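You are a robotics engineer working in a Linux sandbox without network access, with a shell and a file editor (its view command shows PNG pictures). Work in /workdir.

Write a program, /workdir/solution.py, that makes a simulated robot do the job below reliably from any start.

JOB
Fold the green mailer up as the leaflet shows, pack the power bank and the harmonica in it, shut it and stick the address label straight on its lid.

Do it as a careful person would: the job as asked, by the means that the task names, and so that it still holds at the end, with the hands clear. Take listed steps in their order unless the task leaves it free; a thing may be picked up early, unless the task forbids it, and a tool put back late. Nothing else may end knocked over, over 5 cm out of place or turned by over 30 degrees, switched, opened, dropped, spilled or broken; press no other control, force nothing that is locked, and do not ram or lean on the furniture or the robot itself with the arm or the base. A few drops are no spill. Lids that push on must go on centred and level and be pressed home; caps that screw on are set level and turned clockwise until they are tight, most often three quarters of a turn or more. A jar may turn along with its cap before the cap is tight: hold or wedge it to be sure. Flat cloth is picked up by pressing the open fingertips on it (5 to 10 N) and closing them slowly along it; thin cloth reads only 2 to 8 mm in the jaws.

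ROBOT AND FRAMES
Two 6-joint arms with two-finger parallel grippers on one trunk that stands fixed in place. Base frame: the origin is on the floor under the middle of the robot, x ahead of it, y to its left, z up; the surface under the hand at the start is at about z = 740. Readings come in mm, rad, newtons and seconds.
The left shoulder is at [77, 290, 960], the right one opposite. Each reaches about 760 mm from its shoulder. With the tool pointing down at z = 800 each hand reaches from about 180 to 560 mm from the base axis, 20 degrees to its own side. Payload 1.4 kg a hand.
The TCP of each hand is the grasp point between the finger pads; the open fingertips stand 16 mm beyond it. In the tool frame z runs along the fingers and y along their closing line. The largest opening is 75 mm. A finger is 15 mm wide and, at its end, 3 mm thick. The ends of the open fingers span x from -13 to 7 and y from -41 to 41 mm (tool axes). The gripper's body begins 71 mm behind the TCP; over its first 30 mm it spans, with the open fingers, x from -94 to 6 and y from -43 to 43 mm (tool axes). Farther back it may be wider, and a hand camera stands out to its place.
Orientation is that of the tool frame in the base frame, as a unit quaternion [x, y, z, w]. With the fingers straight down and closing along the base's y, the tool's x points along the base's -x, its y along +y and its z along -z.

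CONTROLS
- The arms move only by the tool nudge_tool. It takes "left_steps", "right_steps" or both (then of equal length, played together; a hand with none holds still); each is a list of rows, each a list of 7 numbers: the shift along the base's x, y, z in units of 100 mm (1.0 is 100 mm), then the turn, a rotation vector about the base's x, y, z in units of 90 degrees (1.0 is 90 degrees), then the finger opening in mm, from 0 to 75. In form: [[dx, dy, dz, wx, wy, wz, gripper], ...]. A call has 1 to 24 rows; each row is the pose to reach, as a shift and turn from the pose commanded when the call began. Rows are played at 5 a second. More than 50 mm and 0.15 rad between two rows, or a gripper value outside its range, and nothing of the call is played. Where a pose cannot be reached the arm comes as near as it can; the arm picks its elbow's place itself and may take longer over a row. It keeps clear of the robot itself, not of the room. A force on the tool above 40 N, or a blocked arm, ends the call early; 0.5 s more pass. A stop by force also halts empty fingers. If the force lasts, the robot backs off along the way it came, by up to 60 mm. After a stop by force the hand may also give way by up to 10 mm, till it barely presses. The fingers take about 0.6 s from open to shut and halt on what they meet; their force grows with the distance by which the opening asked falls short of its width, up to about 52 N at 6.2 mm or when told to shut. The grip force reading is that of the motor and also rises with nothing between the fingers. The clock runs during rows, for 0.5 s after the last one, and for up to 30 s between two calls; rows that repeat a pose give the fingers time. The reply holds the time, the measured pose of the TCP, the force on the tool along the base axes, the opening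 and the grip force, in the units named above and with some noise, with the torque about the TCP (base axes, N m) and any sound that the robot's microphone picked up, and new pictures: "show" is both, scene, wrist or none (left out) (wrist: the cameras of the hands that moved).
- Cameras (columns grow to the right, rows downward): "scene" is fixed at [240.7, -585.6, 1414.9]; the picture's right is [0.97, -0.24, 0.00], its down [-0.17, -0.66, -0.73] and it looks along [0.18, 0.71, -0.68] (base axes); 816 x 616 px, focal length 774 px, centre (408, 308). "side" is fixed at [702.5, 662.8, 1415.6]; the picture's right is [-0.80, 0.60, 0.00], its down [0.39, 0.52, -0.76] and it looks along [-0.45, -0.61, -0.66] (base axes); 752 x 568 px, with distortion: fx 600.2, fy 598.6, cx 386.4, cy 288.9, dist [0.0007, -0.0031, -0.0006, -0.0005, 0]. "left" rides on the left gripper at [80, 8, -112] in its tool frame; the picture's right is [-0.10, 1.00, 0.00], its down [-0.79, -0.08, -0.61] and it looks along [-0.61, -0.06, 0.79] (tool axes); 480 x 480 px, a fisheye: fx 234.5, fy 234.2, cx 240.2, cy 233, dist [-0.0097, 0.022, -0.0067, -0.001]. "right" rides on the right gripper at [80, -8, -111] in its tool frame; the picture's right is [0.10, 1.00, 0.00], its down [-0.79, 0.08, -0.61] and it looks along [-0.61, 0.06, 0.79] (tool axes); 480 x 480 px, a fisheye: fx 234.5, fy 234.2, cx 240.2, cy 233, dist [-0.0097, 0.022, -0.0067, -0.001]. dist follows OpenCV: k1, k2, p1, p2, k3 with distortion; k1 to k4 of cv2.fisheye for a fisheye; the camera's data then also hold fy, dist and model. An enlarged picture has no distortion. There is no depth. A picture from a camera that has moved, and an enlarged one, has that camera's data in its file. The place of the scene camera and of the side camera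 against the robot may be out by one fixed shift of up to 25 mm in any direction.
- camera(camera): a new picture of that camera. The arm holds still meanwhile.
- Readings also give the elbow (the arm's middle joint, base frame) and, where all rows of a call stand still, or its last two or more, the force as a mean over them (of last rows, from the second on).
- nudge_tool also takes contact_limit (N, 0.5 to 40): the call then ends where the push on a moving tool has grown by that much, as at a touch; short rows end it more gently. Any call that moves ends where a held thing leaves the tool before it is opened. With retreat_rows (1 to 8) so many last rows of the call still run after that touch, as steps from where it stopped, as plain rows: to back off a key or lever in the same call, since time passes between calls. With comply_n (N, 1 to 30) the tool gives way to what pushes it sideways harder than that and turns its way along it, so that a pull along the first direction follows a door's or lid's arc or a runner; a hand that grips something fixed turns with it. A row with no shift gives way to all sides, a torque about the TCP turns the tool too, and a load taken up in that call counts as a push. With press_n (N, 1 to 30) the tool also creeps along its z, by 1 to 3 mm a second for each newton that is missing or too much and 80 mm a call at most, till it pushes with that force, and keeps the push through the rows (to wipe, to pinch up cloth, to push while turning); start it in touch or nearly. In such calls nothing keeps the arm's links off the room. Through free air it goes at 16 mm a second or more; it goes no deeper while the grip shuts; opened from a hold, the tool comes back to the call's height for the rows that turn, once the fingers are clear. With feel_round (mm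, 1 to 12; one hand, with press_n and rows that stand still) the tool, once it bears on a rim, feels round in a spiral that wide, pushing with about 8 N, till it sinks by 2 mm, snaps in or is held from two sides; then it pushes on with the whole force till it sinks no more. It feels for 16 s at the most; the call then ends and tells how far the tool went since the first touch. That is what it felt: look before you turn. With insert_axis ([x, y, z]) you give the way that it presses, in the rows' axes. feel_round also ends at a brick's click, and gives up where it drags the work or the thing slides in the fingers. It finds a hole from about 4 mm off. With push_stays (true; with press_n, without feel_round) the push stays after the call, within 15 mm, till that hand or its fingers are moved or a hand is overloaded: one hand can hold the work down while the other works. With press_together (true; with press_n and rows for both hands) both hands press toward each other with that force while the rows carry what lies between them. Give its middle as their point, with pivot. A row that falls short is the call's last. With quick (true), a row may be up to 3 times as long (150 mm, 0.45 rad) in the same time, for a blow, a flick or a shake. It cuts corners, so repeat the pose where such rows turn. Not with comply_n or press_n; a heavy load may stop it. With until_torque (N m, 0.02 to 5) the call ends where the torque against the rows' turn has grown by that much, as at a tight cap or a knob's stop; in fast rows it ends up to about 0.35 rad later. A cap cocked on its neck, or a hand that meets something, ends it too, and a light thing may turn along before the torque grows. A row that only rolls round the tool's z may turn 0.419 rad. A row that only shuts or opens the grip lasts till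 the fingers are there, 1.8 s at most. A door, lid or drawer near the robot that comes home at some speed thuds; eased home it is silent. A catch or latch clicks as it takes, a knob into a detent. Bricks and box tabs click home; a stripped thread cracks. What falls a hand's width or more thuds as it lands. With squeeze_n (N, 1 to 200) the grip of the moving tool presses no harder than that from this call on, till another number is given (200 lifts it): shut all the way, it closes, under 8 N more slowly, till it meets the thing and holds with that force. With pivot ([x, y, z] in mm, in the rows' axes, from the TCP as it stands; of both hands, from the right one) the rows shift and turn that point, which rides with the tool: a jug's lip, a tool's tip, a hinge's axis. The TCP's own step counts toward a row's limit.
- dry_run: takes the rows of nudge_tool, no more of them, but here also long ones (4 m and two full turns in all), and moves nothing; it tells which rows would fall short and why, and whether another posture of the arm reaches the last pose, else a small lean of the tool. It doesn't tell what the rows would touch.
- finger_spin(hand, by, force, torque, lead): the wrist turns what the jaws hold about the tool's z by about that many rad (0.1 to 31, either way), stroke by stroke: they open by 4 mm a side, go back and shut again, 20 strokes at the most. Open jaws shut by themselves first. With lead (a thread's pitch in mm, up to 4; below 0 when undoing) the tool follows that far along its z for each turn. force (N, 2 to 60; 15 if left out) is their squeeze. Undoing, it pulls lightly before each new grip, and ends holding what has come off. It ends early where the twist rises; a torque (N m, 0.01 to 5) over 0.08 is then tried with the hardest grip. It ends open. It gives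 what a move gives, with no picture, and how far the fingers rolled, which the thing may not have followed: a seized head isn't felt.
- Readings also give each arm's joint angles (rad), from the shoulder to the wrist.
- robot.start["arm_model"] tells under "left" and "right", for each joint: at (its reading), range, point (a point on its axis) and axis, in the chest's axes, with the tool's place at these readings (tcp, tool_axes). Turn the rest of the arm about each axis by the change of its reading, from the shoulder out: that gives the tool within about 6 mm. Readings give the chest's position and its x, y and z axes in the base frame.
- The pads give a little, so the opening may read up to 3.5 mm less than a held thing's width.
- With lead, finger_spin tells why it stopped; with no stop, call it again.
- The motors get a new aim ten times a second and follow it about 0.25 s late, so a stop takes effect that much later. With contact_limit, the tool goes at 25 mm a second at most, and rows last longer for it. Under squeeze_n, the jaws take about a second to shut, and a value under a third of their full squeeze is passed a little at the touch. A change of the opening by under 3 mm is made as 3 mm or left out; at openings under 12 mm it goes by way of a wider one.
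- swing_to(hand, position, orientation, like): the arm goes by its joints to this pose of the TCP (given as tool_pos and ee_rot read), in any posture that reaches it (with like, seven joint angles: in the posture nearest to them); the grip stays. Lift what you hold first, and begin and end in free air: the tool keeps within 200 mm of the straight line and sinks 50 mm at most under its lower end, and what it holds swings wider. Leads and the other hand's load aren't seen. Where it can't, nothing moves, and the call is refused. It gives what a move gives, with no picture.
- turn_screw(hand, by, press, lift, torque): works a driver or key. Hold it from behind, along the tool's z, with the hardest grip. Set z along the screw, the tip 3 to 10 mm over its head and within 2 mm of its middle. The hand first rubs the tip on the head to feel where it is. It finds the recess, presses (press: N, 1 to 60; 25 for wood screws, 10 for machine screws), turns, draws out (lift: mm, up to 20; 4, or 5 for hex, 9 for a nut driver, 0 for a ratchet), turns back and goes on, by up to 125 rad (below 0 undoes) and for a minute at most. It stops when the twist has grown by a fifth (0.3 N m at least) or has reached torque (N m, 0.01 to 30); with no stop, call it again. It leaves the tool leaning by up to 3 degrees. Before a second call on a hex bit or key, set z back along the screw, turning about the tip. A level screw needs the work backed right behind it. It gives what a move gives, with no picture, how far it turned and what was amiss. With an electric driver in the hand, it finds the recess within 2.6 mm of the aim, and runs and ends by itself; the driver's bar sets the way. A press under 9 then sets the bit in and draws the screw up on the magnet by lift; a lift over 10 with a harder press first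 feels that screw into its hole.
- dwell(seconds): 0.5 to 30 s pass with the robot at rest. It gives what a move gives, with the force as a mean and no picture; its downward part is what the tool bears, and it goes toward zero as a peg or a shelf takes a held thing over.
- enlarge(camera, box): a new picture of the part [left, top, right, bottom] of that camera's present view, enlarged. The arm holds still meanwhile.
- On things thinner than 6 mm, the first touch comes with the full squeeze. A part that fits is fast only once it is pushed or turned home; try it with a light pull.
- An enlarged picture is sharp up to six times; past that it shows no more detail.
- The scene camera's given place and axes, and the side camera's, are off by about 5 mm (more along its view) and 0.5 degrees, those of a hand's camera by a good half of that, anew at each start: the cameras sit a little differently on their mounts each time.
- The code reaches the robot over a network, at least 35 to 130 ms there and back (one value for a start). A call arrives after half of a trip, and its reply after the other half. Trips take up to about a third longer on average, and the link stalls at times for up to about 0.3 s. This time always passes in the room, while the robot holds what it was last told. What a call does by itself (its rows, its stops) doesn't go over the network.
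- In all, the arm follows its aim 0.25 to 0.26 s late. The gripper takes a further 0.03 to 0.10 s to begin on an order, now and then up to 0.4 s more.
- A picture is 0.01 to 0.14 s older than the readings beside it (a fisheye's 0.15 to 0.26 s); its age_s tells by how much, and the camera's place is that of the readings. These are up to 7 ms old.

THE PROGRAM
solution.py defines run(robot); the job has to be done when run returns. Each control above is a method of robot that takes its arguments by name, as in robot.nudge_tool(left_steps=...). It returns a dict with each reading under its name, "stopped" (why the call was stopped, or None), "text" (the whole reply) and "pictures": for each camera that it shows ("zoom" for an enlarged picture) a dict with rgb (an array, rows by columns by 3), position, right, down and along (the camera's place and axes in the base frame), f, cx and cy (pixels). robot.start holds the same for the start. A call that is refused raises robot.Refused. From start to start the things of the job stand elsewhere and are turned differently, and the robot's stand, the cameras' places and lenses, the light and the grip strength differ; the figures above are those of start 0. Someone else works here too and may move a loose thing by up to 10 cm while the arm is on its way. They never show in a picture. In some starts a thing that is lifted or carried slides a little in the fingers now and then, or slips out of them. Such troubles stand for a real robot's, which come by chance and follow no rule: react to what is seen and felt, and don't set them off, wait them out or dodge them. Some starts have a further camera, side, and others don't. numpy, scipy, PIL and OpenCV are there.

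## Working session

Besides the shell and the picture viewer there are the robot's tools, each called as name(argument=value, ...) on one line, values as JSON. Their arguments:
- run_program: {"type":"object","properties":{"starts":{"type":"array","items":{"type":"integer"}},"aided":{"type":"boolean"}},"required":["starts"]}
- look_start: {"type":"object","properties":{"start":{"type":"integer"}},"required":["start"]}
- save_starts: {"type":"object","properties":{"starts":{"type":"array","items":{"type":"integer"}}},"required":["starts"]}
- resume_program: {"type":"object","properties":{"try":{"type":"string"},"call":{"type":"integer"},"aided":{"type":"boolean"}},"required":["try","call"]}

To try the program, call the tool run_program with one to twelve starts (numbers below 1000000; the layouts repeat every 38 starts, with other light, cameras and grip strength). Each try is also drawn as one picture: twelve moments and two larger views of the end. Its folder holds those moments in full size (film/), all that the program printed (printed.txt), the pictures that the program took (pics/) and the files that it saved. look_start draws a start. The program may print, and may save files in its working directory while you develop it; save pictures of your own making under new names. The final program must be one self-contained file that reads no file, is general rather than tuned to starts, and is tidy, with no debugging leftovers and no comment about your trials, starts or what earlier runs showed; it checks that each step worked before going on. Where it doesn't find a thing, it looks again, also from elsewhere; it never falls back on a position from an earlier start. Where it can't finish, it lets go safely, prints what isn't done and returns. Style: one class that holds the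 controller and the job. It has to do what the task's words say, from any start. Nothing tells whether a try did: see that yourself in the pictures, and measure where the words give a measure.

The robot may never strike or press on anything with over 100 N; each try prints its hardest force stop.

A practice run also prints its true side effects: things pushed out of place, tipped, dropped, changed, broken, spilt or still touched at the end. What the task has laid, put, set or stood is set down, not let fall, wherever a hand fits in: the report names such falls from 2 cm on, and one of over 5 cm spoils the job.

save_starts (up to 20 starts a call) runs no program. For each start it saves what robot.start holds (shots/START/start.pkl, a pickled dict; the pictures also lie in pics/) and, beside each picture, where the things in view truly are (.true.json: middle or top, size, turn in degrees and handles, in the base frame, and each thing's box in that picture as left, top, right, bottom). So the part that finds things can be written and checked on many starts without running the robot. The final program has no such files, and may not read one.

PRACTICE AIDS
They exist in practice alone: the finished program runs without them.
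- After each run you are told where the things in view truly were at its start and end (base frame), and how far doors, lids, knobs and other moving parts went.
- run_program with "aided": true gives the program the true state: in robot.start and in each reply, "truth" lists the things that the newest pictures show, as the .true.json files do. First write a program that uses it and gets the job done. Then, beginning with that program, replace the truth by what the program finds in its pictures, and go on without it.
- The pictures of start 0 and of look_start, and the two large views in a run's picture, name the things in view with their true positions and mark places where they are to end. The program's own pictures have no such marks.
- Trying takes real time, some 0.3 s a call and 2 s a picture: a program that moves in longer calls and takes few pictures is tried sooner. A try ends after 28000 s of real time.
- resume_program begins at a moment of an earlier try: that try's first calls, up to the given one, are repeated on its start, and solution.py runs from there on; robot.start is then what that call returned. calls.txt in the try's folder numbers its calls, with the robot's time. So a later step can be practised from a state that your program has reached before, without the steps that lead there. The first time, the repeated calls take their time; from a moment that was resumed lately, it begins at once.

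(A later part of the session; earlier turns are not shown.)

View /workdir/dev/check363.png

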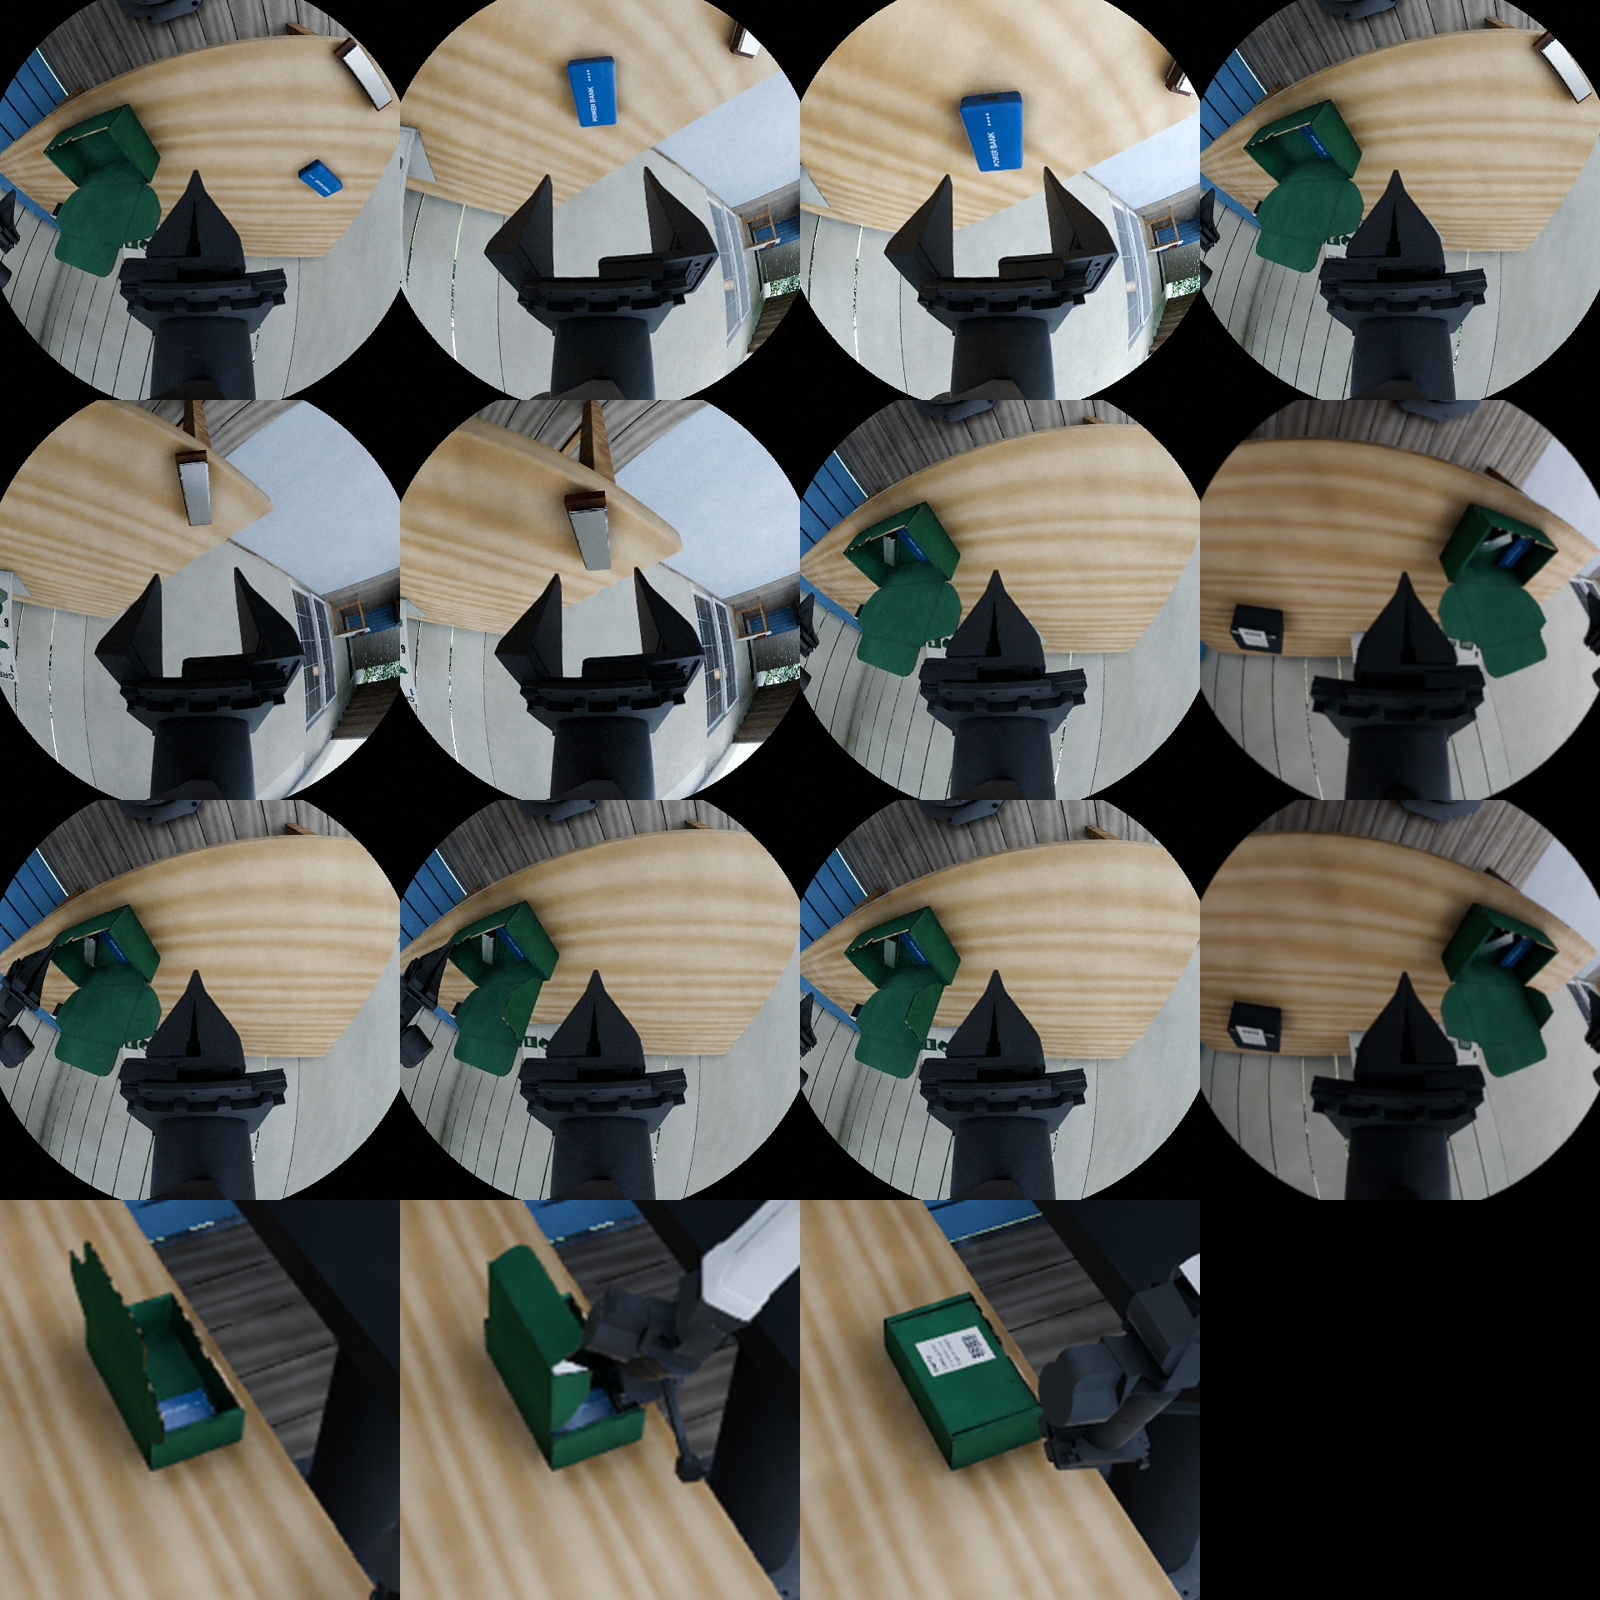

